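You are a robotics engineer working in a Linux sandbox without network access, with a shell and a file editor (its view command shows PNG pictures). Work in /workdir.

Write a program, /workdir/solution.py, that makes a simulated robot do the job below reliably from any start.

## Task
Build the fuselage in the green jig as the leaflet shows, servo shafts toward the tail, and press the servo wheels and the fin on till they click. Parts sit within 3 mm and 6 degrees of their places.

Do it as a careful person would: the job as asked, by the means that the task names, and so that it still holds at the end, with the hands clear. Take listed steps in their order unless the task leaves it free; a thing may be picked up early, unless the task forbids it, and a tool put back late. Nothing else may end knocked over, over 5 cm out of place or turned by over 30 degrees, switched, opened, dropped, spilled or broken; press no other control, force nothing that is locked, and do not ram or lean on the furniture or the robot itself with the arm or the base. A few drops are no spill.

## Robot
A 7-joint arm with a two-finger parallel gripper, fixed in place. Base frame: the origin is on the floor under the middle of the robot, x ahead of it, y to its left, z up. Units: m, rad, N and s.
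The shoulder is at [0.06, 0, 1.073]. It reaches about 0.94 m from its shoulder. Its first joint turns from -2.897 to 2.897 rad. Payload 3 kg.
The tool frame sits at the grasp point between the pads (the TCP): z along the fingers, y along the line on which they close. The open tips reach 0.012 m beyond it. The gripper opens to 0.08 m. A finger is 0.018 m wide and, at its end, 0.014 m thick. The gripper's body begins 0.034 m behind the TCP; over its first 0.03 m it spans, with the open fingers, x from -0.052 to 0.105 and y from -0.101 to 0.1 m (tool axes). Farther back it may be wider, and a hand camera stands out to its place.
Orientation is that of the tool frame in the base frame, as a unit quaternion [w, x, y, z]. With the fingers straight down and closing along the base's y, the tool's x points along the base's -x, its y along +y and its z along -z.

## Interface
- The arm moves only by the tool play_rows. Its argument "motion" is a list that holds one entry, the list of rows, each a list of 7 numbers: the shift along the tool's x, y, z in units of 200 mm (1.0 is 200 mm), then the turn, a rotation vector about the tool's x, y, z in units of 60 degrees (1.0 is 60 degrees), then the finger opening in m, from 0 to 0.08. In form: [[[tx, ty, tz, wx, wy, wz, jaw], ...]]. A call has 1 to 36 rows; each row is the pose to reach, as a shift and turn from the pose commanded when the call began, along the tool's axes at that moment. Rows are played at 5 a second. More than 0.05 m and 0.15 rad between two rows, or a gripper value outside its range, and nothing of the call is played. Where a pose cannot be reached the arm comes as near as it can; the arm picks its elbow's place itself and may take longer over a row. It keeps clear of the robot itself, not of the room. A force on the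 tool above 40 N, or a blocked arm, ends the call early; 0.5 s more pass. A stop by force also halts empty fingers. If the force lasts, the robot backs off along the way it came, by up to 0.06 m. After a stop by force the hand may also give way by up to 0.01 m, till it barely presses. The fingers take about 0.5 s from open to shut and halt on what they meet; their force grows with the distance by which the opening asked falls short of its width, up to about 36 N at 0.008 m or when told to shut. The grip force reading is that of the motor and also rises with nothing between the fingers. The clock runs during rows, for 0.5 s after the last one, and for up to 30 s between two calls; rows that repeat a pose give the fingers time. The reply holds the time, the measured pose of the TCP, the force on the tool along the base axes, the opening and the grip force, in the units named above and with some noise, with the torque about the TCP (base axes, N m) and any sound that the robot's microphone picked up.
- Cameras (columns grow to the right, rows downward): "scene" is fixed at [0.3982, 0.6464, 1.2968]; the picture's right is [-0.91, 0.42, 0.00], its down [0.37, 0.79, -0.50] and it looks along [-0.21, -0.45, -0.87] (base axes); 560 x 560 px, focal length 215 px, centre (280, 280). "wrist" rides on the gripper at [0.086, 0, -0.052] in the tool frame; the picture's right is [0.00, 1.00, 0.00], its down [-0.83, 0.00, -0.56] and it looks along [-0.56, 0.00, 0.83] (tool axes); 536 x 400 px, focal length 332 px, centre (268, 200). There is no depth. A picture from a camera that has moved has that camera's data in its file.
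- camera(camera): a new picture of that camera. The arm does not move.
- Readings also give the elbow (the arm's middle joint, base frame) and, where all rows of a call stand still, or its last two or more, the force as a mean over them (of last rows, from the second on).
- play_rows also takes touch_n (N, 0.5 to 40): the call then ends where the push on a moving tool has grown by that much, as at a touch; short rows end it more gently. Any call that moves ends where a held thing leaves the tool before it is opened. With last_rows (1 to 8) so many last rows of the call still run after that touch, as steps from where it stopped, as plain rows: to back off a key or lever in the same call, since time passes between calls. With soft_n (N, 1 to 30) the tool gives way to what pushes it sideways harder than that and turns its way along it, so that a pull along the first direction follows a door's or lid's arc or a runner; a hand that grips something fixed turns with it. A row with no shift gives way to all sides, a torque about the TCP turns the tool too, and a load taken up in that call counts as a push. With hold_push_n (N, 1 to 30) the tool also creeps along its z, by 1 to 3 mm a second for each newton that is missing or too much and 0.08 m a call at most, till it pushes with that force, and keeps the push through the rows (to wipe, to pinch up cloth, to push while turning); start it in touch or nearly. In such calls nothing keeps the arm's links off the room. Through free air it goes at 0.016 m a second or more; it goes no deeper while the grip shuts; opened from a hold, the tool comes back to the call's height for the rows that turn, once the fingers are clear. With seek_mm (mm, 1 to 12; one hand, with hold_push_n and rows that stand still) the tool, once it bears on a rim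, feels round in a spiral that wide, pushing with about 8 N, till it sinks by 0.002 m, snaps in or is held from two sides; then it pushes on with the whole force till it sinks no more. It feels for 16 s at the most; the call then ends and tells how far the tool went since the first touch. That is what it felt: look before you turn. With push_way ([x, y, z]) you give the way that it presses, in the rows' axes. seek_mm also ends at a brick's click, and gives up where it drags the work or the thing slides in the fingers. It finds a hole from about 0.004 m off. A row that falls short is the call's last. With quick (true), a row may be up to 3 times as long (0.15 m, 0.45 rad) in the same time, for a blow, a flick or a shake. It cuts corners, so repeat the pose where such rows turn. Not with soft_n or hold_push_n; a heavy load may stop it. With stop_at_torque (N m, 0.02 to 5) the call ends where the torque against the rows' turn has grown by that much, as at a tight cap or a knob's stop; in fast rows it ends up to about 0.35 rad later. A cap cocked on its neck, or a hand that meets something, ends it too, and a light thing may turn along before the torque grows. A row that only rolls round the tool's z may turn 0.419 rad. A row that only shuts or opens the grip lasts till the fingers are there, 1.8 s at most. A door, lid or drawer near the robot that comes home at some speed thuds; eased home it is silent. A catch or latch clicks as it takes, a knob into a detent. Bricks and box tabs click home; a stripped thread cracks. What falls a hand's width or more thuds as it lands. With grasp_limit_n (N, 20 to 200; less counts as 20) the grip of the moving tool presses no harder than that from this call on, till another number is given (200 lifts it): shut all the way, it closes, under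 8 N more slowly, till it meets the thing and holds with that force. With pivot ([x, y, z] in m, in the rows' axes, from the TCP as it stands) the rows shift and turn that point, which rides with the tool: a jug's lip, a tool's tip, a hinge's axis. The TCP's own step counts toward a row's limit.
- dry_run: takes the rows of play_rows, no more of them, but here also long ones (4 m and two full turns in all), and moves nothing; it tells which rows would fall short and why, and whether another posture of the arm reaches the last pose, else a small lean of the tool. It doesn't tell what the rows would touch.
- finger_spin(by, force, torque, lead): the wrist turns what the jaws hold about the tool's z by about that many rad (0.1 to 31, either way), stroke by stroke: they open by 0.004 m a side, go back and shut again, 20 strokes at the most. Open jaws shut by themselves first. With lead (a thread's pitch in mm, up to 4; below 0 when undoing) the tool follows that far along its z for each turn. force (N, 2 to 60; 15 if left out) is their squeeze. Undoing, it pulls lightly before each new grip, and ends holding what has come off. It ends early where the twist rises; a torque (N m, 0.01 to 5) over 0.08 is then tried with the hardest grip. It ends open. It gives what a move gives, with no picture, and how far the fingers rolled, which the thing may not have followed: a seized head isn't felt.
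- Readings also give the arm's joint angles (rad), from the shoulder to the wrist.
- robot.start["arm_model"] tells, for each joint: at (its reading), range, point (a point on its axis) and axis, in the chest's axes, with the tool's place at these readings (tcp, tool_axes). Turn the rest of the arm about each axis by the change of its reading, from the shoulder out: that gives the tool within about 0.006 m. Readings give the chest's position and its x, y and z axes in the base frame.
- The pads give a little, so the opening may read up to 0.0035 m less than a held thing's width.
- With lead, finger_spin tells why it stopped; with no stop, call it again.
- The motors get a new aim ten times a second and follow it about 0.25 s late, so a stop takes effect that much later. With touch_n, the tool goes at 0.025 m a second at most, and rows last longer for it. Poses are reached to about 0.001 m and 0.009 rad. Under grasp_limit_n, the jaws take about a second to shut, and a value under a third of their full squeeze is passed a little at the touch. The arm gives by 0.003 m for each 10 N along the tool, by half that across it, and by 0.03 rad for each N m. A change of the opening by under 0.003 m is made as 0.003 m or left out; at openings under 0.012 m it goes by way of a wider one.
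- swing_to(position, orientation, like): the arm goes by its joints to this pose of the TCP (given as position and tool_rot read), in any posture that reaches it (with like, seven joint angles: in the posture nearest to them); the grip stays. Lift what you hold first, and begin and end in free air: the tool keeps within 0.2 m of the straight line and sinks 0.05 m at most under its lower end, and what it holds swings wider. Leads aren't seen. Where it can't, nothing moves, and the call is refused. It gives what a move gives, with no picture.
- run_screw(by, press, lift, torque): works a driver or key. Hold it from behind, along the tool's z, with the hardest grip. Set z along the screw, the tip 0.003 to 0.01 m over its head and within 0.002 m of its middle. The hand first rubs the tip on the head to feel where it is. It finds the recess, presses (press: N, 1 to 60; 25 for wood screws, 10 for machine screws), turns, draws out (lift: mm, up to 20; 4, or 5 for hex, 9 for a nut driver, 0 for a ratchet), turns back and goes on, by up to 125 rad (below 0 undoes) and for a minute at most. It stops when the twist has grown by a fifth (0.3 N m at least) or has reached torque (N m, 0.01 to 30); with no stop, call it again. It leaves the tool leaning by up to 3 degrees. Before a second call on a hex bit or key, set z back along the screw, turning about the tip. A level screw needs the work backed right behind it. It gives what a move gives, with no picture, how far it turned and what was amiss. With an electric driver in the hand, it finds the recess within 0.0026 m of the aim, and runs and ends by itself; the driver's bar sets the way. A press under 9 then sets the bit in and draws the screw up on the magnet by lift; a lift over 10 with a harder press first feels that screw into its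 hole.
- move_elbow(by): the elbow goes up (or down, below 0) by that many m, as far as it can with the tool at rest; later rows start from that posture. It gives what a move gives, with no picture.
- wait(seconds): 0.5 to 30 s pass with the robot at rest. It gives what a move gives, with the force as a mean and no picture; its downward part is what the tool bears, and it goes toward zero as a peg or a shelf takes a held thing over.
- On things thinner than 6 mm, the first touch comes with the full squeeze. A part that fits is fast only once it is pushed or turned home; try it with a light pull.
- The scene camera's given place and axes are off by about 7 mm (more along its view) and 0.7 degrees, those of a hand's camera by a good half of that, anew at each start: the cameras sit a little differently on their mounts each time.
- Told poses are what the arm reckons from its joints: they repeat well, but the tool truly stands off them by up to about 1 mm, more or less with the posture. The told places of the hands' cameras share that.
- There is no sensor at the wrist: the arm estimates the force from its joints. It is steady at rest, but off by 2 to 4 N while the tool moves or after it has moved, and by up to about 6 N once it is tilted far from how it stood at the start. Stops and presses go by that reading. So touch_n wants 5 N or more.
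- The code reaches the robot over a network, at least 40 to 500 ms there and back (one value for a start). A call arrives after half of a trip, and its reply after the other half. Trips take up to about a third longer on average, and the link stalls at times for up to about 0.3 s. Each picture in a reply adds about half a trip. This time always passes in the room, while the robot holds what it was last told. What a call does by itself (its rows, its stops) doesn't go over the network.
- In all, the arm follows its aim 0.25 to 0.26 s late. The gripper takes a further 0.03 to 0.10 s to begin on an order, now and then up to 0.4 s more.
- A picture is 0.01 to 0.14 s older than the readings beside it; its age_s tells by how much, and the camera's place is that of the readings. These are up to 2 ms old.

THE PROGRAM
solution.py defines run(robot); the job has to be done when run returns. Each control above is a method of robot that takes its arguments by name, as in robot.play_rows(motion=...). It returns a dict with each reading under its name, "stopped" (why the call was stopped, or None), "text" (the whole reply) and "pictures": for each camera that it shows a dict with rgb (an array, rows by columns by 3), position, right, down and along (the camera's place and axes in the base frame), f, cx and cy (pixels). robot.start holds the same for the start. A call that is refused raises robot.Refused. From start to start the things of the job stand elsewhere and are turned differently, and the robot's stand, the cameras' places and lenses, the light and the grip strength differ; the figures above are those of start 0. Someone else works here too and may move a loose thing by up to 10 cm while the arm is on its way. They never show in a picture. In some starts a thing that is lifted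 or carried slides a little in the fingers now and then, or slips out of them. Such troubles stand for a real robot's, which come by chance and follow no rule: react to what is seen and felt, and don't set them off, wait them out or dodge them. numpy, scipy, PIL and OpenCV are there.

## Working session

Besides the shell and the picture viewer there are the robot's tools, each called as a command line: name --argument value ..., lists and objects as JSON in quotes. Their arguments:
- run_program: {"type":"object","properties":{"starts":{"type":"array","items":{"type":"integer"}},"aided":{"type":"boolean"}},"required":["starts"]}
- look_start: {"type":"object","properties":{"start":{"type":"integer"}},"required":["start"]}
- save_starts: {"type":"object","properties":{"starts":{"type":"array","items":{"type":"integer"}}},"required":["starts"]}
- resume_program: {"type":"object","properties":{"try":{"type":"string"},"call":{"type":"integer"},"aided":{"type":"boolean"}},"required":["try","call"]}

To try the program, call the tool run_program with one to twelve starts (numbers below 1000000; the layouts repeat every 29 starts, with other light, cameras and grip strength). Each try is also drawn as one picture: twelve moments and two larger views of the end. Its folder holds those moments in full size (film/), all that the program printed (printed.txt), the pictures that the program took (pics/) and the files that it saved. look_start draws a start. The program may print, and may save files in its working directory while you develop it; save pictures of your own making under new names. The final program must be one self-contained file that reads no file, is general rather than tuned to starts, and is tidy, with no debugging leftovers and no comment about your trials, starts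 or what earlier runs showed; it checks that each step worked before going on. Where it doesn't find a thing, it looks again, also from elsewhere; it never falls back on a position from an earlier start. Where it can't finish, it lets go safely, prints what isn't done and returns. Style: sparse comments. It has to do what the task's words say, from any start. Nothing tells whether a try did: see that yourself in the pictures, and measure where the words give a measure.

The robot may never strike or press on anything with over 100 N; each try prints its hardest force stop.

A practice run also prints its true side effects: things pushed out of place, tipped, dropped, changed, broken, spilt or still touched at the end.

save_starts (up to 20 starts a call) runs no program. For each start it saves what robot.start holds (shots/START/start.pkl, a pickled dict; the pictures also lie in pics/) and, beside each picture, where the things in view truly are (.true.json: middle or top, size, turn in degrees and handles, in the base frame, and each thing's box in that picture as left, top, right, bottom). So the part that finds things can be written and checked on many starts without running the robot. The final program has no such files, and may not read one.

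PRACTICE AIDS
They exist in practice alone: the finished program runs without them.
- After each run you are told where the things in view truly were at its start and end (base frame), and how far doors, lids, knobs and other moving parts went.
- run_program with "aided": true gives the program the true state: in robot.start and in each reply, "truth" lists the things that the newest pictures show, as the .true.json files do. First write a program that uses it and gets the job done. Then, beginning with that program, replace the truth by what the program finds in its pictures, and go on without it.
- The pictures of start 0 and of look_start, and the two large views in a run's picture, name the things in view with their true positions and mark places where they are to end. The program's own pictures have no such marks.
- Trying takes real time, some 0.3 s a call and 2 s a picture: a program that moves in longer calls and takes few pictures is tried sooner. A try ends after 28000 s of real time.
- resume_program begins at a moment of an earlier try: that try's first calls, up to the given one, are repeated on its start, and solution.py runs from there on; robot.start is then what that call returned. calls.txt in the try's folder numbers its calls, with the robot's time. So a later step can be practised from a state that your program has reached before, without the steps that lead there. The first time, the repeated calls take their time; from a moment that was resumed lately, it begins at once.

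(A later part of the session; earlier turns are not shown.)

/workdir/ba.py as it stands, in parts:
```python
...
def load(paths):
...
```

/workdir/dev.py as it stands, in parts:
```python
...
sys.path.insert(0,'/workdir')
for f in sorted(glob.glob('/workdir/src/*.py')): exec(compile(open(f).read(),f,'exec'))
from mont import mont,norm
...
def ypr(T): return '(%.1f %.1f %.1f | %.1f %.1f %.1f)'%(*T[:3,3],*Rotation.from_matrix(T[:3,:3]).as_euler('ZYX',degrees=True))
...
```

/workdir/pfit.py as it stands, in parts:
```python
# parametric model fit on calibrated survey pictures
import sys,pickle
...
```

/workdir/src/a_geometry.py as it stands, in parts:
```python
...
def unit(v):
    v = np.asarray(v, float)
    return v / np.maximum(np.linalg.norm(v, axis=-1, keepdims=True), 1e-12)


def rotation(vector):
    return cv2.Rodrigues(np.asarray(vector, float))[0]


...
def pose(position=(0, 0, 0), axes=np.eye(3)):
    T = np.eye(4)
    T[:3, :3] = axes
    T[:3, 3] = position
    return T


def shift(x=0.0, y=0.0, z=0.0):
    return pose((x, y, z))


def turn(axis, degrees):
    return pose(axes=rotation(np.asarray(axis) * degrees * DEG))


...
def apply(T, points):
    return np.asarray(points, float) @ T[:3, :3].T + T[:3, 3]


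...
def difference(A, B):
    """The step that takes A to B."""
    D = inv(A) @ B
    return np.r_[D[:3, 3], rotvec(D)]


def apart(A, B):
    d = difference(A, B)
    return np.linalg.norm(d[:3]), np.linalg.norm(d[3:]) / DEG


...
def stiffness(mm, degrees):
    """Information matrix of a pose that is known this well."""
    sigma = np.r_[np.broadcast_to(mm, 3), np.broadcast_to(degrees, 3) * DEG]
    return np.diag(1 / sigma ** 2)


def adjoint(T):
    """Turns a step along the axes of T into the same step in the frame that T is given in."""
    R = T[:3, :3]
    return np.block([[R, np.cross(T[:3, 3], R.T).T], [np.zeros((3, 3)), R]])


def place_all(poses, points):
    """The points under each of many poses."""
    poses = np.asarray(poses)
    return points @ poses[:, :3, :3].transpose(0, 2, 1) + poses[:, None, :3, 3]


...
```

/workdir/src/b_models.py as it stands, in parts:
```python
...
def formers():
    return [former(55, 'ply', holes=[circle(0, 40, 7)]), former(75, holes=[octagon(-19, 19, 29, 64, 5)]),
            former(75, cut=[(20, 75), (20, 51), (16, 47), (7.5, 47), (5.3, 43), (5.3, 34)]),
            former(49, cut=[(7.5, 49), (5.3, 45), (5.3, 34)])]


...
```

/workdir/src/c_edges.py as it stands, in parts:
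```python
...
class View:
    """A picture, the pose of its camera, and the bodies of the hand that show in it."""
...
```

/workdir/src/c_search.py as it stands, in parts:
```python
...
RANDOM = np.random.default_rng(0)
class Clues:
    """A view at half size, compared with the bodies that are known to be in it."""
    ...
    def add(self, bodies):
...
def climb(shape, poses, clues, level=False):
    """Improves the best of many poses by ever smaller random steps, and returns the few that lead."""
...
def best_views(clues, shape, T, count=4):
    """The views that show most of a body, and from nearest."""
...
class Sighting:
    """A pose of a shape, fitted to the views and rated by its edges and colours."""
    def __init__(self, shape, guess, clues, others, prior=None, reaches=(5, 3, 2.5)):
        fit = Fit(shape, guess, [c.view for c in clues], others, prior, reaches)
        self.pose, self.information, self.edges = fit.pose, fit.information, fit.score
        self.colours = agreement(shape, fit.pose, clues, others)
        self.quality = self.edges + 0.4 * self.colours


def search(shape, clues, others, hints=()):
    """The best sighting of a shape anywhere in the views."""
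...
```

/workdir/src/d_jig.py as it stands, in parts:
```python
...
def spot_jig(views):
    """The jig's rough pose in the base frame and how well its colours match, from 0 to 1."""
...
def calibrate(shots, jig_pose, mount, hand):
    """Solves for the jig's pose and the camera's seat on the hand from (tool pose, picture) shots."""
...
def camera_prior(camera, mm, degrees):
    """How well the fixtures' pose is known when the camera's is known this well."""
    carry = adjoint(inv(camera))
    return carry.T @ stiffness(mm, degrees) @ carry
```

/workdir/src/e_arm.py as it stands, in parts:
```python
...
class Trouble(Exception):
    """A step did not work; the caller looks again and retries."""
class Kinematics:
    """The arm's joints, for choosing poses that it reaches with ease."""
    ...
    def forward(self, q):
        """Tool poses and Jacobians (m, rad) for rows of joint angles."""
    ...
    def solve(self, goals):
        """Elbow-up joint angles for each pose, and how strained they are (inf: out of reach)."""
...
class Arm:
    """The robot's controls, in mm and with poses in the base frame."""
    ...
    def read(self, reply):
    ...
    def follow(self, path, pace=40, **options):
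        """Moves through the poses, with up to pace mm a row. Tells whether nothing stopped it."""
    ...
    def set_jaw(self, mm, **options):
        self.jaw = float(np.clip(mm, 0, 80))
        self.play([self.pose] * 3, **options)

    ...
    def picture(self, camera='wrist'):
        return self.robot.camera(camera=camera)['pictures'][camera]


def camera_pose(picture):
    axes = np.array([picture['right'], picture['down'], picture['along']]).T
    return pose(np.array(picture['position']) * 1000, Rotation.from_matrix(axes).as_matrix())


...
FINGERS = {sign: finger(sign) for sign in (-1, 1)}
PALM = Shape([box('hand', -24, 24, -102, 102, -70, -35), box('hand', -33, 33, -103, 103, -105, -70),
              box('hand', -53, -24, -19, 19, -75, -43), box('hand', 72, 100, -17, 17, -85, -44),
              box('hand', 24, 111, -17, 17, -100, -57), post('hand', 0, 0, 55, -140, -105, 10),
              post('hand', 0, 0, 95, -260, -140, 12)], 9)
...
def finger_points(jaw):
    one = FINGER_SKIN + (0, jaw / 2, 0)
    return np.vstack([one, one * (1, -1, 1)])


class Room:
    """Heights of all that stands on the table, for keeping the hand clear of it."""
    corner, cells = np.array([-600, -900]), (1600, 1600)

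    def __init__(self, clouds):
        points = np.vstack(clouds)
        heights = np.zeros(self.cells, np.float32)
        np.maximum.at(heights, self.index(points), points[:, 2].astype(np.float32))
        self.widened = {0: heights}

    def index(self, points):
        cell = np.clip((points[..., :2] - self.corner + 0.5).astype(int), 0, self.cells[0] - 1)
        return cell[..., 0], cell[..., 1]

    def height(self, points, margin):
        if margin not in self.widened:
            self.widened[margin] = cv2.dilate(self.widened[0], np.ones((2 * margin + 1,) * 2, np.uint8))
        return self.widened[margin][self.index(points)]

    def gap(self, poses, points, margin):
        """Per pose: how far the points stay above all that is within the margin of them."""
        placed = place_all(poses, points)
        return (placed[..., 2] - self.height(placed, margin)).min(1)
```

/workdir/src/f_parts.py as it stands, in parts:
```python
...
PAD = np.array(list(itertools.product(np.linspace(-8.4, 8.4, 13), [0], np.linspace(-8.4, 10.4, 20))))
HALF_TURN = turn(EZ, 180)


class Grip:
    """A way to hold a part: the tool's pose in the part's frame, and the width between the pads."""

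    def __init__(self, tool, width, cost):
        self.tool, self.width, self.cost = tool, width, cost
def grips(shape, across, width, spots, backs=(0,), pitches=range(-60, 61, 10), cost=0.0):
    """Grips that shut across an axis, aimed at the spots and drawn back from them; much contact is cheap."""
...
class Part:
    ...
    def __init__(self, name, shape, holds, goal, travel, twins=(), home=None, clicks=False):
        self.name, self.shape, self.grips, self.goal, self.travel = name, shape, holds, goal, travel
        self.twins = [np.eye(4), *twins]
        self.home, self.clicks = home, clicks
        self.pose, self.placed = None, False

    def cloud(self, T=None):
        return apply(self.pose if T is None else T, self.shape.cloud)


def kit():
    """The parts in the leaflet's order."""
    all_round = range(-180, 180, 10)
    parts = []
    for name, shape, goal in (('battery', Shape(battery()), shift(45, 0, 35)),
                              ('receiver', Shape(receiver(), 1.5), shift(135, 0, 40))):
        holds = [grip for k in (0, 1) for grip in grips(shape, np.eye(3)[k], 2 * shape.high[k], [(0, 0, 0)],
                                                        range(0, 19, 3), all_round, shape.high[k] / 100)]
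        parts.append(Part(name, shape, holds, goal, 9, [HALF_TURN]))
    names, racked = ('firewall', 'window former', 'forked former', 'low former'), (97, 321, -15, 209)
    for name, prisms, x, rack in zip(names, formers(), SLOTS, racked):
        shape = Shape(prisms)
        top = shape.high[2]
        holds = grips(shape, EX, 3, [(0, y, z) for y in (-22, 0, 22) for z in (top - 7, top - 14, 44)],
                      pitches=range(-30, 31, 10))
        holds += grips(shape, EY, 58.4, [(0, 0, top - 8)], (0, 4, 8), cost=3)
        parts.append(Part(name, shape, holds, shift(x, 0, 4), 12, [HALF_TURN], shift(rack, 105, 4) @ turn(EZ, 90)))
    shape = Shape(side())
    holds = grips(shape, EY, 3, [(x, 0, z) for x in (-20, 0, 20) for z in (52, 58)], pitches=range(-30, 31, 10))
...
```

View /workdir/start0/pics/000_scene.png

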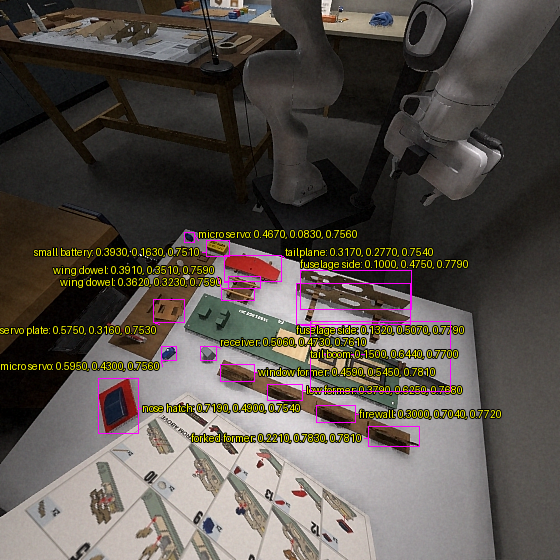

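```bash
cd /workdir && ls runs/005_start23/pics | head -40; cat mont.py; cat runs/010_start29/printed.txt | head -80; python3 -c "
import json
t=json.load(open('shots/0/pics/000_scene.true.json'))
print(t.keys())
for x in t['things']: print({k:v for k,v in x.items() if k!='box'})
"
```

```text
000_scene.json
000_scene.png
000_wrist.json
000_wrist.png
002_wrist.json
002_wrist.png
005_wrist.json
005_wrist.png
007_wrist.json
007_wrist.png
009_wrist.json
009_wrist.png
012_wrist.json
012_wrist.png
014_wrist.json
014_wrist.png
016_wrist.json
016_wrist.png
019_wrist.json
019_wrist.png
021_wrist.json
021_wrist.png
023_wrist.json
023_wrist.png
026_wrist.json
026_wrist.png
028_wrist.json
028_wrist.png
030_wrist.json
030_wrist.png
033_wrist.json
033_wrist.png
035_wrist.json
035_wrist.png
import sys,cv2,glob,numpy as np
def norm(i,q=97):
    return np.clip(255*(i.astype(np.float32)/np.percentile(i,q)*0.9)**0.8,0,255).astype(np.uint8)
def mont(ims,cols,out,labels=None):
    h=max(i.shape[0] for i in ims); w=max(i.shape[1] for i in ims)
    rows=(len(ims)+cols-1)//cols
    M=np.zeros((rows*h,cols*w,3),np.uint8)
    for k,i in enumerate(ims):
        y,x=k//cols*h,k%cols*w
        M[y:y+i.shape[0],x:x+i.shape[1]]=i
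        if labels is not None: cv2.putText(M,str(labels[k]),(x+3,y+16),0,0.55,(0,255,255),1,cv2.LINE_AA)
    cv2.imwrite(out,M)
if __name__=='__main__':
    d=sys.argv[1]; f=sorted(glob.glob(d+'/pics/*wrist.png'),key=lambda s:int(s.split('/')[-1].split('_')[0]))[1:]
    idx=eval(sys.argv[2]); cols=int(sys.argv[3]); sc=float(sys.argv[4]) if len(sys.argv)>4 else 1
    ims=[cv2.resize(norm(cv2.imread(f[i])),None,fx=sc,fy=sc,interpolation=cv2.INTER_CUBIC if sc>1 else cv2.INTER_AREA) for i in idx]
    mont(ims,cols,sys.argv[5] if len(sys.argv)>5 else 'tmp/a.png',list(idx))
dict_keys(['time_s', 'things'])
{'name': 'forked former', 'centre': [0.221, 0.783, 0.781], 'size': [0.003, 0.078, 0.075], 'yaw': 45.0, 'tilt': 0, 'foot_top_z': [0.744, 0.819]}
{'name': 'firewall', 'centre': [0.3, 0.704, 0.772], 'size': [0.003, 0.078, 0.055], 'yaw': 45.0, 'tilt': 0, 'foot_top_z': [0.744, 0.799]}
{'name': 'low former', 'centre': [0.379, 0.625, 0.768], 'size': [0.003, 0.078, 0.049], 'yaw': 45.0, 'tilt': 0, 'foot_top_z': [0.744, 0.793]}
{'name': 'window former', 'centre': [0.459, 0.545, 0.781], 'size': [0.003, 0.078, 0.075], 'yaw': 45.0, 'tilt': 0, 'foot_top_z': [0.744, 0.819]}
{'name': 'nose hatch', 'centre': [0.719, 0.49, 0.754], 'size': [0.085, 0.065, 0.028], 'yaw': 98.0, 'tilt': 0, 'foot_top_z': [0.74, 0.768]}
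{'name': 'wing dowel', 'centre': [0.362, 0.323, 0.759], 'size': [0.006, 0.1, 0.006], 'yaw': 45.0, 'tilt': 9, 'foot_top_z': [0.756, 0.762]}
{'name': 'wing dowel', 'centre': [0.391, 0.351, 0.759], 'size': [0.006, 0.1, 0.006], 'yaw': 45.0, 'tilt': 9, 'foot_top_z': [0.756, 0.762]}
{'name': 'fuselage side', 'centre': [0.1, 0.475, 0.779], 'size': [0.292, 0.003, 0.066], 'yaw': -45.0, 'tilt': 0, 'foot_top_z': [0.746, 0.812]}
{'name': 'fuselage side', 'centre': [0.132, 0.507, 0.779], 'size': [0.292, 0.003, 0.066], 'yaw': -45.0, 'tilt': 0, 'foot_top_z': [0.746, 0.812]}
{'name': 'tail boom', 'centre': [0.15, 0.644, 0.77], 'size': [0.326, 0.024, 0.03], 'yaw': -52.0, 'tilt': 1, 'foot_top_z': [0.752, 0.788]}
{'name': 'tailplane', 'centre': [0.317, 0.277, 0.754], 'size': [0.058, 0.172, 0.004], 'yaw': 45.0, 'tilt': 0, 'foot_top_z': [0.752, 0.756]}
{'name': 'micro servo', 'centre': [0.595, 0.43, 0.756], 'size': [0.032, 0.012, 0.032], 'yaw': -158.0, 'tilt': 0, 'foot_top_z': [0.74, 0.772]}
{'name': 'micro servo', 'centre': [0.467, 0.083, 0.756], 'size': [0.032, 0.012, 0.032], 'yaw': -54.0, 'tilt': 0, 'foot_top_z': [0.74, 0.772]}
{'name': 'small battery', 'centre': [0.393, 0.163, 0.751], 'size': [0.062, 0.022, 0.032], 'yaw': 133.0, 'tilt': 90, 'foot_top_z': [0.74, 0.762]}
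{'name': 'receiver', 'centre': [0.506, 0.473, 0.761], 'size': [0.026, 0.016, 0.042], 'yaw': -62.0, 'tilt': 0, 'foot_top_z': [0.74, 0.782]}
{'name': 'servo plate', 'centre': [0.575, 0.316, 0.753], 'size': [0.052, 0.073, 0.003], 'yaw': 58.0, 'tilt': 13, 'foot_top_z': [0.742, 0.763]}
```

```bash
cd /workdir && python3 mont.py runs/005_start23 "range(0,15)" 5 0.6 tmp/a.png; cat runs/010_start29/calls.txt | head -20
```

```text
1 2.7 s play_rows
2 5.6 s swing_to
3 6.8 s wait
4 7.1 s camera
5 10.5 s swing_to
6 11.7 s wait
7 11.9 s camera
8 14.7 s swing_to
9 15.9 s wait
10 16.1 s camera
11 18.9 s swing_to
12 20.1 s wait
13 20.3 s camera
14 23.4 s swing_to
15 24.6 s wait
16 24.8 s camera
17 28.2 s swing_to
18 29.4 s wait
19 29.8 s camera
20 32.6 s swing_to
```

View /workdir/tmp/a.png

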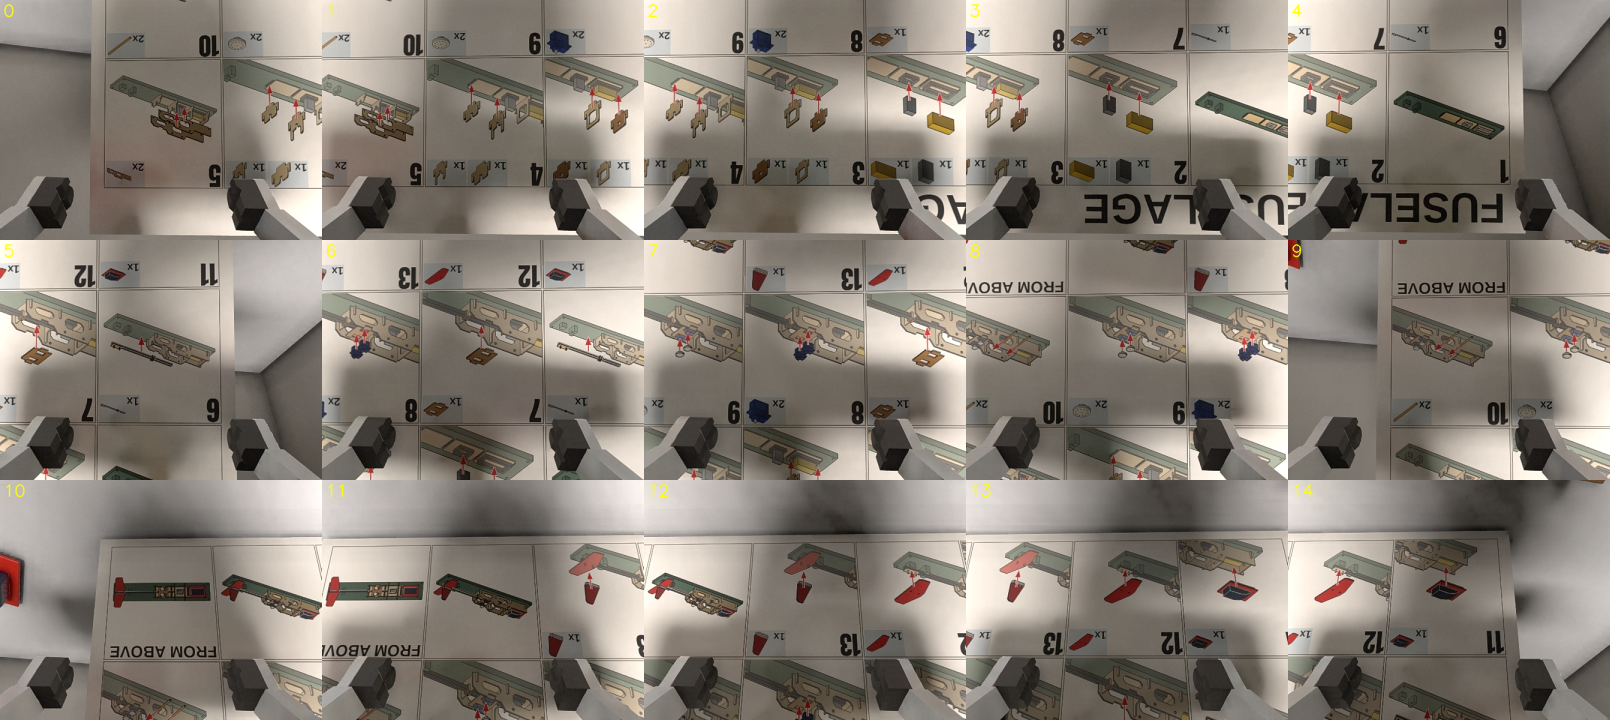

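```bash
cd /workdir && cat runs/010_start29/pics/004_wrist.json; python3 - <<'E'
exec(open('/workdir/dev.py').read())
L=pickle.load(open('runs/010_start29/log.pkl','rb'))
print({k:v for k,v in L['views'][0][1].items() if k!='rgb'})
print(L['start'].keys())
for n in range(29,39):
    D=pickle.load(open(f'runs/010_start{n}/cal.pkl','rb')); L=pickle.load(open(f'runs/010_start{n}/log.pkl','rb'))
    print(n,ypr(inv(L['mount'])@D[1]),ypr(inv(L['J'])@D[0]))
t=time.time(); K=kit(); print(time.time()-t,[(p.name,len(p.grips),len(p.shape.cloud)) for p in K],len(FIXTURES.cloud),len(PALM.cloud),len(FINGER_SKIN))
E
cat tmp/t2.py
```

```text
{'position': array([0.2902, 0.4598, 1.1632]), 'right': array([-8.93e-01,  4.50e-01, -7.00e-04]), 'down': array([0.443 , 0.8794, 0.1746]), 'along': array([ 0.0793,  0.1556, -0.9846]), 'f': 331.8, 'cx': 268.0, 'cy': 200.0, 'age_s': 0.02}
dict_keys(['stopped', 'text', 'clock', 'position', 'tool_rot', 'wrist_force', 'moment', 'width', 'grasp_force', 'joint angles', 'elbow', 'chest position', 'chest axes', 'truth', 'pictures', 'arm_model'])
29 (2.4 -1.4 7.6 | 0.0 -0.0 0.0) (0.8 -1.8 0.2 | 0.0 0.0 0.0)
30 (-3.8 -2.3 -1.4 | -0.6 -0.0 0.2) (2.4 -5.2 -1.1 | 0.1 0.0 -0.0)
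31 (-1.2 0.7 2.1 | 0.1 0.0 -0.2) (2.6 3.3 -1.8 | -0.0 -0.0 0.1)
32 (-3.4 3.7 1.0 | -0.2 0.3 0.4) (0.9 -0.2 0.2 | -0.1 0.0 -0.0)
33 (-0.4 1.4 -6.9 | -0.3 -0.1 0.3) (0.9 0.3 0.8 | -0.1 0.0 0.0)
34 (-0.3 -0.8 -5.8 | -0.2 0.5 0.1) (-0.6 -1.6 0.3 | 0.0 0.0 0.0)
35 (-2.0 3.1 -1.8 | -0.0 0.2 -0.2) (4.9 3.7 0.2 | -0.0 0.0 0.0)
36 (2.6 -2.5 9.7 | -0.3 0.6 0.1) (-5.8 -5.3 -0.2 | -0.0 0.0 -0.1)
37 (3.5 3.8 5.0 | -0.5 0.3 0.1) (-4.6 1.5 1.1 | 0.1 0.0 -0.0)
38 (-0.3 0.1 7.1 | -0.1 0.2 0.1) (3.0 1.2 0.1 | -0.0 0.0 -0.0)
0.2745485305786133 [('battery', 1008, 1566), ('receiver', 1008, 1488), ('firewall', 204, 1521), ('window former', 190, 1739), ('forked former', 176, 1680), ('low former', 204, 1396), ('side', 84, 5782), ('side', 84, 5782), ('boom', 864, 3854), ('servo plate', 600, 2564), ('servo', 900, 1573), ('servo', 900, 1573), ('servo wheel', 528, 634), ('servo wheel', 528, 634), ('dowel', 100, 668), ('dowel', 100, 668), ('hatch', 162, 3412), ('tailplane', 42, 3510), ('fin', 56, 1760)] 42852 2413 529
exec(open('/workdir/dev.py').read())
for d in sorted(glob.glob('runs/01[0-9]_start*/log.pkl')):
    if os.path.exists(d.replace('log','cal')): continue
    L=pickle.load(open(d,'rb')); t0=time.time()
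    shots=[(v[0],v[1]) for v in L['views']]
    J,M,sc=calibrate(shots,L['J'],L['mount'],hand_at(L['mount'],80))
    Jt=true_jig(L['things'])
    t1=time.time()-t0
    R=[];cams=[]
    for v in L['views']+[v for t,c in L['close'] for v in c]:
        if v is None: cams.append(None); continue
        cam=inv(J)@v[0]@M; view=View(v[1],cam,hand_at(M,80))
        f=Fit(FIXTURES,np.eye(4),[view],prior=camera_prior(cam,0.7,0.12),reaches=(4,2.5))
        c2=inv(f.pose)@cam; cams.append(c2); R.append([*difference(cam,c2)*np.r_[1,1,1,57,57,57],f.score])
    R=np.array(R)
    print(d[5:16],'%.2f'%sc,ypr(inv(Jt)@J),'mount',ypr(inv(L['mount'])@M),'rms',R[:,:6].std(0).round(2),'%.1fs'%t1)
    pickle.dump((J,M,cams),open(d.replace('log','cal'),'wb'))cat: runs/010_start29/pics/004_wrist.json: No such file or directory
```

View /workdir/runs/010_start36/film.png

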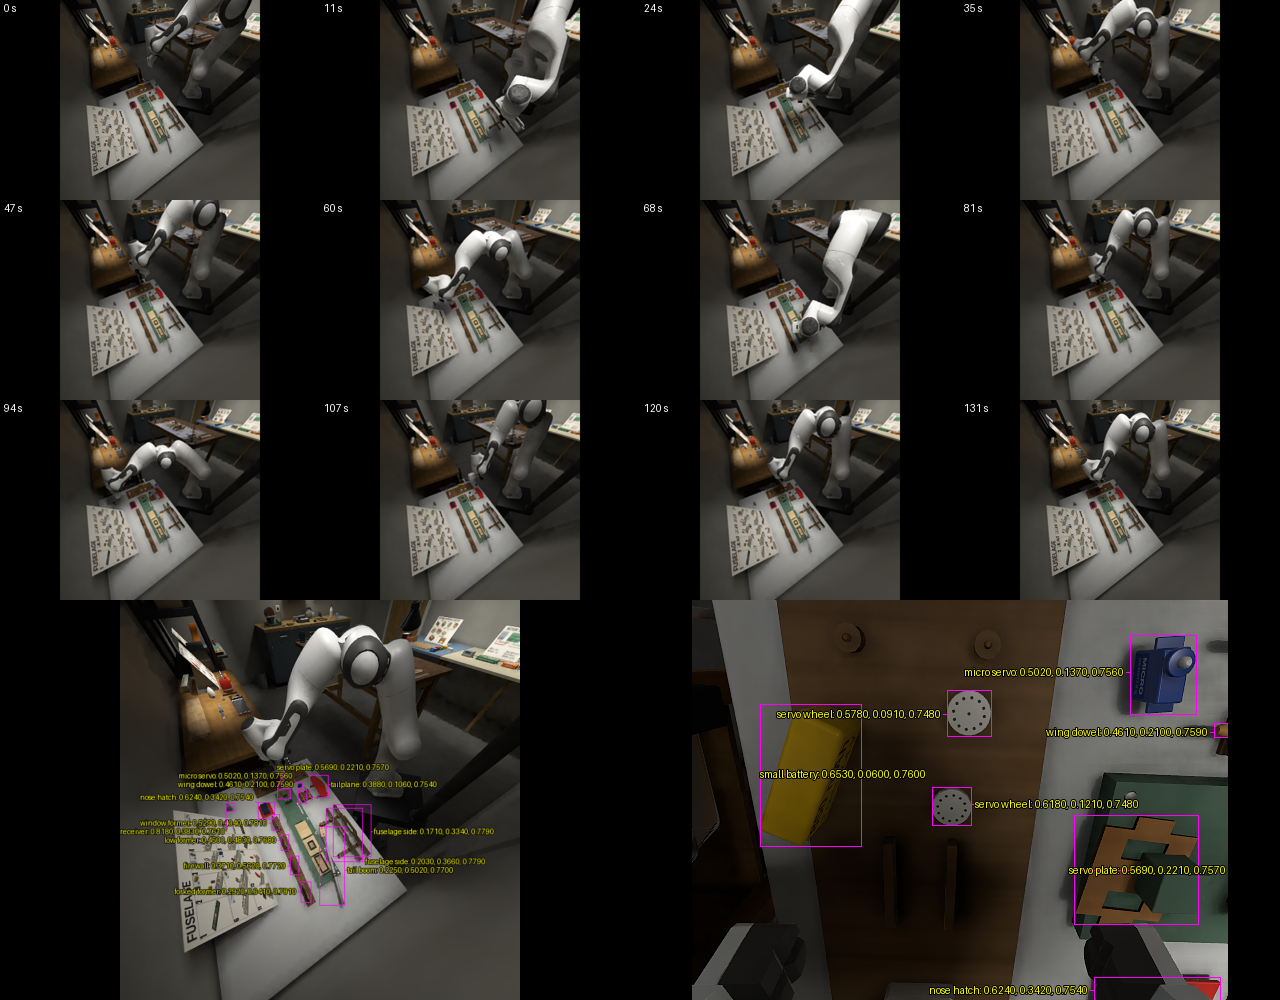

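```bash
cd /workdir && cat > src/g_bench.py <<'E'


# ---------------------------------------------------------------- moving and looking

# target x and y, distance, azimuth from the robot's side, tilt
SURVEY = [(235, 0, 430, 0, 10), (0, -110, 340, -35, 25), (-40, 110, 380, 20, 15), (200, 150, 380, -20, 25),
          (230, -120, 330, 50, 8), (450, -100, 330, -55, 35), (600, -110, 330, 10, 5), (600, 120, 360, -25, 30),
          (430, 190, 380, 10, 20), (520, 0, 330, 60, 35), (150, 0, 330, 0, 45)]
LEAFLET_GROUND = np.array([(x, y, min(270, (y - 170) * 1.8)) for x in range(-120, 500, 6) for y in range(170, 430, 6)])
WALLS = np.array([(x, 480, 900) for x in range(-250, 720, 2)] + [(-250, y, 900) for y in range(-270, 480, 2)])
CRUISE = 75


def camera_toward(target, distance, azimuth, tilt):
    axes = turn(EZ, azimuth) @ turn(EY, tilt) @ pose(axes=np.array([-EY, -EX, -EZ]).T)
    return pose(target) @ axes @ shift(z=-distance)


class Bench:
    """What is known of the table, and the hand's moves over it, in the jig's frame."""

    def __init__(self, robot):
        self.arm = Arm(robot)
        self.parts = kit()
        pictures = robot.start['pictures']
        self.mount = inv(self.arm.pose) @ camera_pose(pictures['wrist'])
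        self.jig, _ = spot_jig([View(p, camera_pose(p)) for p in pictures.values()])
        self.drift = np.eye(4)
        self.leaflet = None
        self.held, self.hold = None, None

    @property
    def tool(self):
        return self.drift @ inv(self.jig) @ self.arm.pose

    def told(self, T):
        """A pose as the arm has to be given it."""
        return self.jig @ inv(self.drift) @ T

    def known(self, *without):
        return [p for p in self.parts if p.pose is not None and p is not self.held and p not in without]

    def loose_bodies(self, *without):
        return [(LEAFLET, self.leaflet)] * (self.leaflet is not None) + [(p.shape, p.pose) for p in self.known(*without)]

    def bodies(self, *without):
        return [(FIXTURES, np.eye(4)), *self.loose_bodies(*without)]

    def room(self, *without):
        clouds = [apply(T, shape.cloud) for shape, T in self.bodies(*without)]
        return Room([*clouds, WALLS] + [LEAFLET_GROUND] * (self.leaflet is None))

    def outline(self):
        """Points on the hand and on what it holds, in the tool's frame."""
        held = [self.held.cloud(self.hold)[::4]] if self.held else []
        return np.vstack([PALM.cloud[::2], finger_points(self.arm.width)[::6], *held])

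    def glide(self, goal, touch=10, pace=40):
        """A straight move that ends at a touch. Tells whether it got there."""
        done = self.arm.follow([self.told(goal)], pace, touch_n=touch)
        if self.held and self.arm.width < self.held_width - 2.5:
            self.held.pose, self.held = self.tool @ self.hold, None
            raise Trouble('the part slipped out of the fingers')
        return done

    def rise(self, height):
        if height > 0 and not self.glide(shift(z=height) @ self.tool, 20):
            raise Trouble(f'the hand is caught: {self.arm.stopped}')

    def travel(self, goal):
        """Goes to a pose through free air: up, across by the joints, and down."""
        room, points, kinematics = self.room(), self.outline(), self.arm.kinematics
        lifts = np.arange(0, 400, 12)

        def clear(poses):
            return room.gap(poses, points, 15, CRUISE) > 12

        def raised(T):
            poses = np.array([shift(z=h) @ T for h in lifts])
            q, strain = kinematics.solve(self.told(poses))
            return poses, q, np.flatnonzero(clear(poses) & np.isfinite(strain))

        def free(q0, q1):
            steps = np.linspace(q0, q1, 2 + int(np.abs(q1 - q0).max() / 0.03))
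            return clear(inv(self.told(np.eye(4))) @ kinematics.forward(steps)[0][1:]).all()

        ends, q_ends, good_ends = raised(goal)
        for _ in range(4):
            _, q_starts, good_starts = raised(self.tool)
            q_starts[0] = self.arm.joints
            if clear([self.tool])[0]:
                good_starts = np.r_[0, good_starts[good_starts > 0]]
            pairs = sorted(itertools.product(good_starts[:2].tolist() + good_starts[2::3].tolist(),
                                             good_ends[:2].tolist() + good_ends[2::3].tolist()), key=sum)
            up, down = next(((i, j) for i, j in pairs if free(q_starts[i], q_ends[j])), (None, None))
            if not up:
                break
            self.rise(lifts[up])
        if up != 0:
            raise Trouble('no free way for the arm')
        self.swing(self.told(ends[down]), q_ends[down])
        if down and not self.glide(goal):
            raise Trouble(f'something is in the way: {self.arm.stopped}')

    def swing(self, goal, joints, splits=2):
        try:
            self.arm.swing(goal, joints)
        except self.arm.robot.Refused as refusal:
            log('refused', refusal)  # dev
            if not splits:
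                raise Trouble('the arm cannot get there') from refusal
            halfway = (self.arm.joints + joints) / 2
            self.swing(self.arm.kinematics.forward(halfway[None])[0][0], halfway, splits - 1)
            self.swing(goal, joints, splits - 1)
        if self.arm.stopped:
            raise Trouble(f'the swing was stopped: {self.arm.stopped}')

    def aim_camera(self, target, distance, azimuth, tilt, *without):
        """Brings the camera to a clear view of the target, about as asked."""
        toward = apply(inv(self.jig), self.arm.kinematics.point[0]) - target
        azimuth += math.atan2(toward[1], toward[0]) / DEG
        changes = np.array(list(itertools.product((0, 40, 100), range(-90, 91, 15), (-20, -10, 0, 10, 25))))
        cameras = np.array([camera_toward(target, *np.add(change, (distance, azimuth, tilt))) for change in changes])
        tools = cameras @ inv(self.mount)
        room = self.room(*without)
        sight = target + np.linspace(0.06, 0.7, 60)[:, None, None] * (cameras[:, :3, 3] - target)
        hidden = (sight[..., 2] < room.height(sight, 2)).any(0)
        cost = np.abs(changes) @ (1 / 100, 1 / 60, 1 / 25) + 1.5 * hidden + self.arm.kinematics.solve(self.told(tools))[1]
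        cost[self.room().gap(tools, self.outline(), 15, CRUISE) <= 13] = np.inf
        if not np.isfinite(cost.min()):
            raise Trouble('no place to look from')
        self.travel(tools[cost.argmin()])

    def fingers(self):
        return [(FINGERS[sign], inv(self.mount) @ shift(y=sign * self.arm.width / 2)) for sign in (-1, 1)]

    def shoot(self):
        self.arm.rest()
        return self.arm.pose, self.arm.picture()

    def register(self, tool, picture):
        """The view, with its camera set right by the fixtures that it shows."""
        camera = inv(self.jig) @ tool @ self.mount
        view = View(picture, camera, self.fingers())
        held = [(self.held.shape, camera @ inv(self.mount) @ self.hold)] if self.held else []
        fit = Fit(FIXTURES, np.eye(4), [view], self.loose_bodies() + held, camera_prior(camera, 0.7, 0.12), (6, 4, 2.5))
        self.drift = inv(fit.pose)
        view.camera = self.drift @ camera
        log('drift', difference(camera, view.camera), fit.score, fit.samples)  # dev
        return view

    def look(self):
        return self.register(*self.shoot())

    def clues(self, views, *without):
        return [Clues(view, self.loose_bodies(*without)) for view in views]

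    def tour(self, stations, turned=0):
        shots = []
        for x, y, distance, azimuth, tilt in stations:
            try:
                self.aim_camera(np.array([x, y, 0.0]), distance, azimuth + turned, tilt)
                shots.append(self.shoot())
            except Trouble as trouble:
                log('tour', trouble)  # dev
                continue
        return shots

    def find_jig(self):
        """Finds the jig and the camera's true seat, and returns views of the whole table."""
        self.arm.set_jaw(80)
        self.rise(330 - self.tool[2, 3])
        for turned in (0, 40, -40):
            shots = self.tour(SURVEY[:1], turned)
            views = [View(picture, camera_pose(picture)) for _, picture in shots]
            self.jig, _ = spot_jig([View(p, camera_pose(p)) for p in [self.arm.picture('scene')] * bool(turned)] + views)
            shots += self.tour(SURVEY[1:], turned)
            jig, mount, score = calibrate(shots, self.jig, self.mount, self.fingers())
            log('calibrated', score, difference(self.mount, mount))  # dev
            if score > 0.4:
                self.jig, self.mount = jig, mount
                return [self.register(*shot) for shot in shots]
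        raise Trouble('the jig was not found')

    def take_stock(self, views):
        """Finds the leaflet and every part that is not in its place yet."""
        clues = self.clues(views, *[p for p in self.parts if not p.placed])
        if self.leaflet is None:
            guesses = RANDOM.uniform((50, 150, -20), (330, 290, 20), (3000, 3))
            guesses = np.array([shift(x, y) @ turn(EZ, yaw) @ LEAFLET_LEAN for x, y, yaw in guesses])
            self.leaflet = climb(LEAFLET, guesses, clues, level=True)[0][0]
            for clue in clues:
                clue.add([(LEAFLET, self.leaflet)])
        wanted = sorted([p for p in self.parts if not p.placed], key=lambda p: SEARCH_ORDER.index(p.name))
        last_seen = [p.home if p.pose is None else p.pose for p in wanted]
        for part in wanted:
            part.pose = None
        for part, hint in zip(wanted, last_seen):
            if self.find(part, clues, hint):
                for clue in clues:
                    clue.add([(part.shape, part.pose)])

    def find(self, part, clues, hint=None, sure=0.62):
        """Looks for a part where it is expected, then all over the views."""
        others, best = self.bodies(part), None
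        if hint is not None:
            best = Sighting(part.shape, hint, best_views(clues, part.shape, hint), others, stiffness(3, 4))
        if best is None or best.quality < sure:
            best = search(part.shape, clues, others, [] if best is None else [best.pose])
        log('find', part.name, best.pose, best.edges, best.colours)  # dev
        if best.found:
            part.pose = best.pose
        return best.found
E
cat > src/h_build.py <<'E'


# ---------------------------------------------------------------- planning a move

class Plan:
    """A part's way from where it lies to a target pose, in one grip."""

    def __init__(self, grip, twin, target, openings, cost):
        self.grip, self.twin, self.target, self.openings, self.cost = grip, twin, target, openings, cost


def upward(tool):
    """The direction nearest to straight up that runs along the pads."""
    return unit(EZ - tool[2, 1] * tool[:3, 1])


class Builder(Bench):
    """Takes the parts one by one and puts them in their places."""

    def rate(self, part, T, grips, room):
        """For each grip on the part at pose T: how awkward it is (inf: impossible), and the opening."""
        tools, widths = np.array([T @ g.tool for g in grips]), np.array([g.width for g in grips])
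        lean = np.arccos(np.clip(-tools[:, 2, 2], -1, 1)) / DEG
        own = Room([part.cloud(T)])
        fine = (lean < 62) & (np.abs(tools[:, 2, 1]) < 0.7)
        for obstacles in (room, own):
            fine[fine] = obstacles.gap(tools[fine], PALM.cloud, 4) > 2
        costs, openings = np.full(len(tools), np.inf), np.zeros(len(tools))
        for width in set(widths[fine]):
            rest = fine & (widths == width)
            rest[rest] = room.gap(tools[rest], finger_points(width), 0) > 0.5
            for play, margin, price in ((7, 4, 0), (7, 1, 0.4), (4.5, 1, 0.6), (3, 1, 1.2)):
                opening = np.clip(width + 2 * play, 12, 80)
                fits = rest.copy()
                fits[fits] = room.gap(tools[fits], finger_points(opening), margin) > 0.5
                fits[fits] = own.gap(tools[fits], finger_points(opening), 0) > 0
                costs[fits], openings[fits] = price + (lean[fits] / 35) ** 2, opening
                rest &= ~fits
        fine = np.isfinite(costs)
        if fine.any():
            costs[fine] += self.arm.kinematics.solve(self.told(tools[fine]))[1]
        return costs, openings

    def plan(self, part, start, target, room):
        """The easiest way to take the part from start to target, or None."""
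        costs, openings = self.rate(part, target, part.grips, room)
        usable = np.flatnonzero(np.isfinite(costs))
        plans = []
        for twin in part.twins if len(usable) else []:
            first_costs, first_openings = self.rate(part, start @ twin, [part.grips[i] for i in usable], room)
            plans += [Plan(part.grips[i], twin, target, (opening, openings[i]), cost + costs[i] + part.grips[i].cost)
                      for i, cost, opening in zip(usable, first_costs, first_openings) if np.isfinite(cost)]
        return min(plans, key=lambda plan: plan.cost, default=None)

    # ------------------------------------------------------------ picking up

    def inspect(self, part):
        """Measures where a part is from two near views."""
        views = []
        distance = 150 + 0.4 * (part.shape.high - part.shape.low).max()
        for azimuth, tilt in ((-35, 35), (35, 22)):
            self.aim_camera(apply(part.pose, part.shape.middle), distance, azimuth, tilt, part)
            views.append(self.look())
        found = self.find(part, self.clues(views, part), part.pose, 0.62 if part.home is not None else np.inf)
        note('inspect', self, views, part)  # dev
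        if not found:
            raise Trouble(f'the {part.name} is not where it was')
        return views

    def pick(self, part, plan, views):
        self.arm.set_jaw(plan.openings[0])
        part.pose = part.pose @ plan.twin
        grasp = part.pose @ plan.grip.tool
        self.travel(shift(*30 * upward(grasp)) @ grasp)
        view = self.look()
        others = self.bodies(part)
        now = Sighting(part.shape, part.pose, self.clues([view], part), others, stiffness(0.7, 1))
        log('pre-grasp', now.edges, now.colours, difference(part.pose, now.pose))  # dev
        part.pose = Fit(part.shape, part.pose, [*views, view], others, stiffness(1.5, 2), (4, 2.5)).pose
        note('pre-grasp', self, [view], part)  # dev
        if now.quality < 0.3:
            raise Trouble(f'the {part.name} has moved')
        grasp = part.pose @ plan.grip.tool
        if not (self.glide(shift(*24 * upward(grasp)) @ grasp) and self.glide(grasp, 7, 3)):
            raise Trouble(f'the fingers met something by the {part.name}')
        x, _, z, _, pitch, _ = difference(self.tool, grasp)
        self.arm.set_jaw(0)
        self.arm.rest()
        log('gripped', self.arm.width, plan.grip.width, self.arm.force, difference(self.tool, grasp))  # dev
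        if not max(plan.grip.width - 4, 0.7) < self.arm.width < plan.grip.width + 1.5:
            raise Trouble(f'the grip on the {part.name} failed')
        self.held, self.held_width = part, self.arm.width
        self.hold = pose((x, 0, z), rotation(pitch * EY)) @ inv(plan.grip.tool)
        self.rise(25)

    # ------------------------------------------------------------ putting in place

    def sight(self, bases):
        """Measures the held part in the hand, and the parts that it is to rest on."""
        part, view = self.held, self.look()
        carry = adjoint(self.hold)
        prior = carry.T @ stiffness((0.6, 0.6, 0.4), (0.8, 1.5, 0.8)) @ carry
        fit = Fit(part.shape, self.tool @ self.hold, [view], self.bodies(), prior, (8, 4, 2.5))
        log('in hand', fit.score, fit.samples, carry @ difference(self.tool @ self.hold, fit.pose))  # dev
        part.pose, self.hold = fit.pose, inv(self.tool) @ fit.pose
        for base in bases:
            others = self.bodies(base) + [(part.shape, part.pose)]
            fit = Fit(base.shape, base.pose, [view], others, stiffness((0.5, 0.5, 0.2), 0.3), (4, 2.5))
            base.pose = fit.pose
            log('base', base.name, fit.score, difference(base.goal, base.pose))  # dev
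        note('sight', self, [view], part)  # dev

    def bases(self, part):
        """The placed parts that hold this one."""
        tree = cKDTree(part.cloud(part.goal))
        return [p for p in self.parts if p.placed and p.name in part.rests_on and tree.query(p.cloud(p.goal))[0].min() < 3]

    def place_of(self, part):
        """The part's goal, shifted by as much as the parts that hold it are off theirs."""
        tree, offsets = cKDTree(part.cloud(part.goal)), []
        for base in self.bases(part):
            near = tree.query(base.cloud(base.goal))[0] < 3
            offsets.append((base.cloud()[near] - base.cloud(base.goal)[near]).mean(0))
        return shift(*np.mean(offsets or [np.zeros(3)], 0)) @ part.goal

    def seat(self, part, plan):
        way = -np.sign(plan.grip.tool[1, 3]) * EY if part.name == 'dowel' else -EZ

        def short_of(distance):
            return shift(*-distance * way) @ self.place_of(part) @ inv(self.hold)

        def missing():
            return way @ (short_of(0) - self.tool)[:3, 3]

        self.travel(shift(z=25) @ short_of(part.travel + 5))
        for _ in range(2):
            self.sight(self.bases(part))
            if not self.glide(short_of(part.travel + 5)):
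                raise Trouble(f'the {part.name} met something on its way')
        force = 28 if part.clicks else 8
        self.glide(short_of(-force * 0.3), force, 1.2)
        log('pushed', missing(), self.arm.force, self.arm.stopped, difference(short_of(0), self.tool))  # dev
        if missing() > 1.2 or part.clicks and 'click' not in self.arm.text:
            log(self.arm.text)  # dev
            self.arm.jaw = 0
            self.arm.play([self.arm.pose] * 5, hold_push_n=28 if part.clicks else 12, seek_mm=3,
                          push_way=list(map(float, way @ self.tool[:3, :3])))
            log('sought', missing(), self.arm.text, difference(short_of(0), self.tool))  # dev
        self.release(plan.openings[1], way)

    def release(self, opening, way):
        part = self.held
        push = -way @ self.jig[:3, :3].T @ self.arm.force
        self.arm.follow([self.told(shift(*-way * max(push - 2, 0) * (0.3 if way[2] else 0.15)) @ self.tool)])
        log('eased', push, self.arm.force)  # dev
        part.pose, self.held = self.tool @ self.hold, None
        self.arm.set_jaw(opening)
        self.rise(30)

    def check(self, part):
        """Tells whether the part is seen in its place."""
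        views = [self.look()]
        distance = 150 + 0.4 * (part.shape.high - part.shape.low).max()
        self.aim_camera(apply(part.goal, part.shape.middle), distance, 0, 40, part)
        views.append(self.look())
        seen = Sighting(part.shape, part.pose, self.clues(views, part), self.bodies(part), stiffness(1.5, 2))
        part.pose = seen.pose
        off, turned = apart(part.goal, seen.pose)
        log('check', part.name, seen.edges, seen.colours, difference(part.goal, seen.pose))  # dev
        note('check', self, views, part)  # dev
        return seen.found and off < 2.2 and turned < 4

    def fit(self, part):
        views = self.inspect(part)
        plan = self.plan(part, part.pose, part.goal, self.room(part))
        if plan is None:
            raise Trouble(f'no grip takes the {part.name} to its place')
        log('plan', plan.grip.tool, plan.grip.width, plan.openings, plan.cost)  # dev
        self.pick(part, plan, views)
        self.seat(part, plan)
        part.placed = self.check(part)

    def build(self):
        if self.leaflet is None:
            self.take_stock(self.find_jig())
        for part in self.parts:
            if part.placed:
                continue
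            checkpoint(self, part)  # dev
            self.fit(part)
            if not part.placed:
                break


def run(robot):
    builder = restore(robot) or Builder(robot)  # dev
    builder.build()
E
python3 - <<'E'
import re
p='/workdir/src/e_arm.py'; s=open(p).read()
s=s.replace('''    def gap(self, poses, points, margin):
        """Per pose: how far the points stay above all that is within the margin of them."""
        placed = place_all(poses, points)
        return (placed[..., 2] - self.height(placed, margin)).min(1)''','''    def gap(self, poses, points, margin, floor=0):
        """Per pose: how far the points stay above all that is within the margin of them."""
        placed = place_all(poses, points)
        return (placed[..., 2] - np.maximum(self.height(placed, margin), floor)).min(1)''')
s=s.replace("    corner, cells = np.array([-600, -900]), (1600, 1600)","    corner, cells = np.array([-300, -330]), (1080, 860)")
s=s.replace("cell = np.clip((points[..., :2] - self.corner + 0.5).astype(int), 0, self.cells[0] - 1)","cell = np.clip((points[..., :2] - self.corner + 0.5).astype(int), 0, np.subtract(self.cells, 1))")
open(p,'w').write(s)
p='/workdir/src/c_search.py'; s=open(p).read()
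s=s.replace('''        self.quality = self.edges + 0.4 * self.colours
''','''        self.quality = self.edges + 0.4 * self.colours
        self.found = self.quality > 0.42
''')
open(p,'w').write(s)
p='/workdir/src/f_parts.py'; s=open(p).read()
s=s.replace('''        self.home, self.clicks = home, clicks
''','''        self.home, self.clicks = home, clicks
        self.rests_on = RESTS_ON.get(name, ())
''')
s=s.replace('''HALF_TURN = turn(EZ, 180)
''','''HALF_TURN = turn(EZ, 180)
FORMERS = ('firewall', 'window former', 'forked former', 'low former')
SEARCH_ORDER = (*FORMERS, 'dowel', 'tailplane', 'fin', 'hatch', 'battery', 'servo', 'side', 'boom', 'servo plate',
                'receiver', 'servo wheel')
RESTS_ON = {'side': FORMERS, 'boom': ('low former',), 'servo plate': ('side',), 'servo': ('servo plate',),
            'servo wheel': ('servo',), 'dowel': ('side',), 'tailplane': ('boom',), 'fin': ('boom',)}
''')
s=s.replace('''    names, racked = ('firewall', 'window former', 'forked former', 'low former'), (97, 321, -15, 209)
    for name, prisms, x, rack in zip(names, formers(), SLOTS, racked):''','''    for name, prisms, x, rack in zip(FORMERS, formers(), SLOTS, (97, 321, -15, 209)):''')
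open(p,'w').write(s)
E
cat > src/z_dev.py <<'E'
import os, pickle, time, glob
_ST = {'robot': None, 'pics': 0, 't0': time.time(), 'on': False}
def _fmt(a):
    if isinstance(a, np.ndarray) and a.shape == (4, 4):
        return '(%.1f %.1f %.1f|%.1f %.1f %.1f)' % (*a[:3, 3], *Rotation.from_matrix(a[:3, :3]).as_euler('ZYX', degrees=True))
    if isinstance(a, np.ndarray) and a.shape == (6,):
        return '[%.1f %.1f %.1f|%.1f %.1f %.1f]' % (*a[:3], *a[3:] / DEG)
    if isinstance(a, np.ndarray): return str(a.round(1).tolist())
    if isinstance(a, (float, np.floating)): return '%.2f' % a
    if isinstance(a, tuple): return '(' + ' '.join(map(_fmt, a)) + ')'
    return str(a).replace('\n', ' / ')
def log(*a):
    if _ST['on']:
        with open('log.txt', 'a') as f: f.write('%d %s\n' % (_ST['robot'].calls, ' '.join(map(_fmt, a))))
def note(label, bench, views, part):
    if not _ST['on']: return
    rec = dict(label=label, call=_ST['robot'].calls, part=bench.parts.index(part), leaflet=bench.leaflet, mount=bench.mount, jig=bench.jig,
               poses=[p.pose for p in bench.parts], hold=bench.hold if bench.held else None,
               views=[(cv2.imencode('.png', v.rgb)[1], v.f, v.centre, v.camera, [T for s, T in v.hand]) for v in views])
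    with open('notes.pkl', 'ab') as f: pickle.dump(rec, f)
class _Spy:
    def __init__(s, robot): s.r, s.calls, s.start, s.Refused, s.clock, s.truth = robot, 0, robot.start, robot.Refused, 0, None
    def __getattr__(s, name):
        def call(**k):
            s.calls += 1
            r = getattr(s.r, name)(**k); s.clock = r.get('clock', s.clock)
            if r.get('truth') is not None:
                with open('truth.pkl', 'ab') as f: pickle.dump((s.calls, r['truth']), f)
            snd = [l for l in r['text'].split('\n') if 'sound' in l.lower() or 'click' in l.lower() or 'thud' in l.lower()]
            if r.get('stopped') or snd: log('!!', name, r.get('stopped'), snd)
            return r
        return call
def checkpoint(b, part):
    b.arm.rest()
    r = _ST['robot']
    log('=====', b.parts.index(part), part.name, 'clock', r.clock, 'cpu', time.process_time(), 'real', time.time() - _ST['t0'])
    st = dict(calls=r.calls, clock=r.clock, pos=b.arm.pose, kin=dict(b.arm.kinematics.__dict__), jaw=b.arm.jaw,
              bench={k: getattr(b, k) for k in ('mount', 'jig', 'drift', 'leaflet')}, parts=[(p.pose, p.placed) for p in b.parts])
    pickle.dump(st, open('state%04d.pkl' % r.calls, 'wb'))
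def restore(robot):
    spy = _ST['robot'] = _Spy(robot); _ST['on'] = True
    if robot.start.get('clock', 0) < 1: return Builder(spy)
    for f in sorted(glob.glob('/workdir/runs/*/state*.pkl'))[::-1]:
        st = pickle.load(open(f, 'rb'))
        if abs(st['clock'] - robot.start['clock']) < 1.0 and np.abs(st['pos'][:3, 3] - np.array(robot.start['position']) * 1000).max() < 0.35: break
    else: raise RuntimeError('no state')
    b = Builder.__new__(Builder); b.arm = Arm.__new__(Arm); b.arm.robot = spy; spy.calls = st['calls']
    b.arm.kinematics = Kinematics.__new__(Kinematics); b.arm.kinematics.__dict__.update(st['kin']); b.arm.read(robot.start); b.arm.jaw = st['jaw']
    b.__dict__.update(st['bench']); b.parts = kit(); b.held = b.hold = None
    for p, (T, placed) in zip(b.parts, st['parts']): p.pose, p.placed = T, placed
    return b
E
cat > build.py <<'E'
import glob,sys
final=len(sys.argv)>1 and sys.argv[1]=='final'
out=''
for f in sorted(glob.glob('/workdir/src/*.py')):
    s=open(f).read()
    if final:
        if 'z_dev' in f: continue
        s=s.replace('builder = restore(robot) or Builder(robot)  # dev','builder = Builder(robot)')
        s=''.join(l for l in s.splitlines(True) if not l.rstrip().endswith('# dev'))
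    out+=s
compile(out,'solution.py','exec')
open('/workdir/solution.py','w').write(out); print(len(out.splitlines()),'lines')
E
python3 build.py; python3 - <<'E'
import json
for i in range(29):
    t=json.load(open(f'/workdir/shots/{i}/pics/000_scene.true.json'))['things']
    print(i,[(x['name'].split()[-1],x['tilt']) for x in t if x.get('tilt',0)>3 and 'dowel' not in x['name']])
E
```

```text
1580 lines
0 [('battery', 90), ('plate', 13)]
1 [('servo', 17)]
2 []
3 [('plate', 13)]
4 []
5 [('plate', 16)]
6 [('receiver', 11)]
7 [('boom', 4)]
8 [('servo', 90)]
9 [('battery', 6), ('plate', 14)]
10 [('boom', 7), ('servo', 90), ('plate', 15)]
11 [('receiver', 90), ('plate', 15)]
12 []
13 []
14 []
15 []
16 [('boom', 23), ('servo', 90), ('receiver', 14), ('plate', 13)]
17 [('boom', 9), ('servo', 90), ('battery', 5), ('receiver', 90), ('plate', 12)]
18 [('servo', 90)]
19 [('battery', 56), ('receiver', 90)]
20 [('plate', 16)]
21 []
22 [('receiver', 62), ('plate', 12)]
23 [('plate', 13)]
24 [('boom', 5), ('battery', 5), ('receiver', 90)]
25 [('plate', 16)]
26 [('boom', 7)]
27 [('battery', 8)]
28 [('receiver', 90), ('plate', 15)]
```

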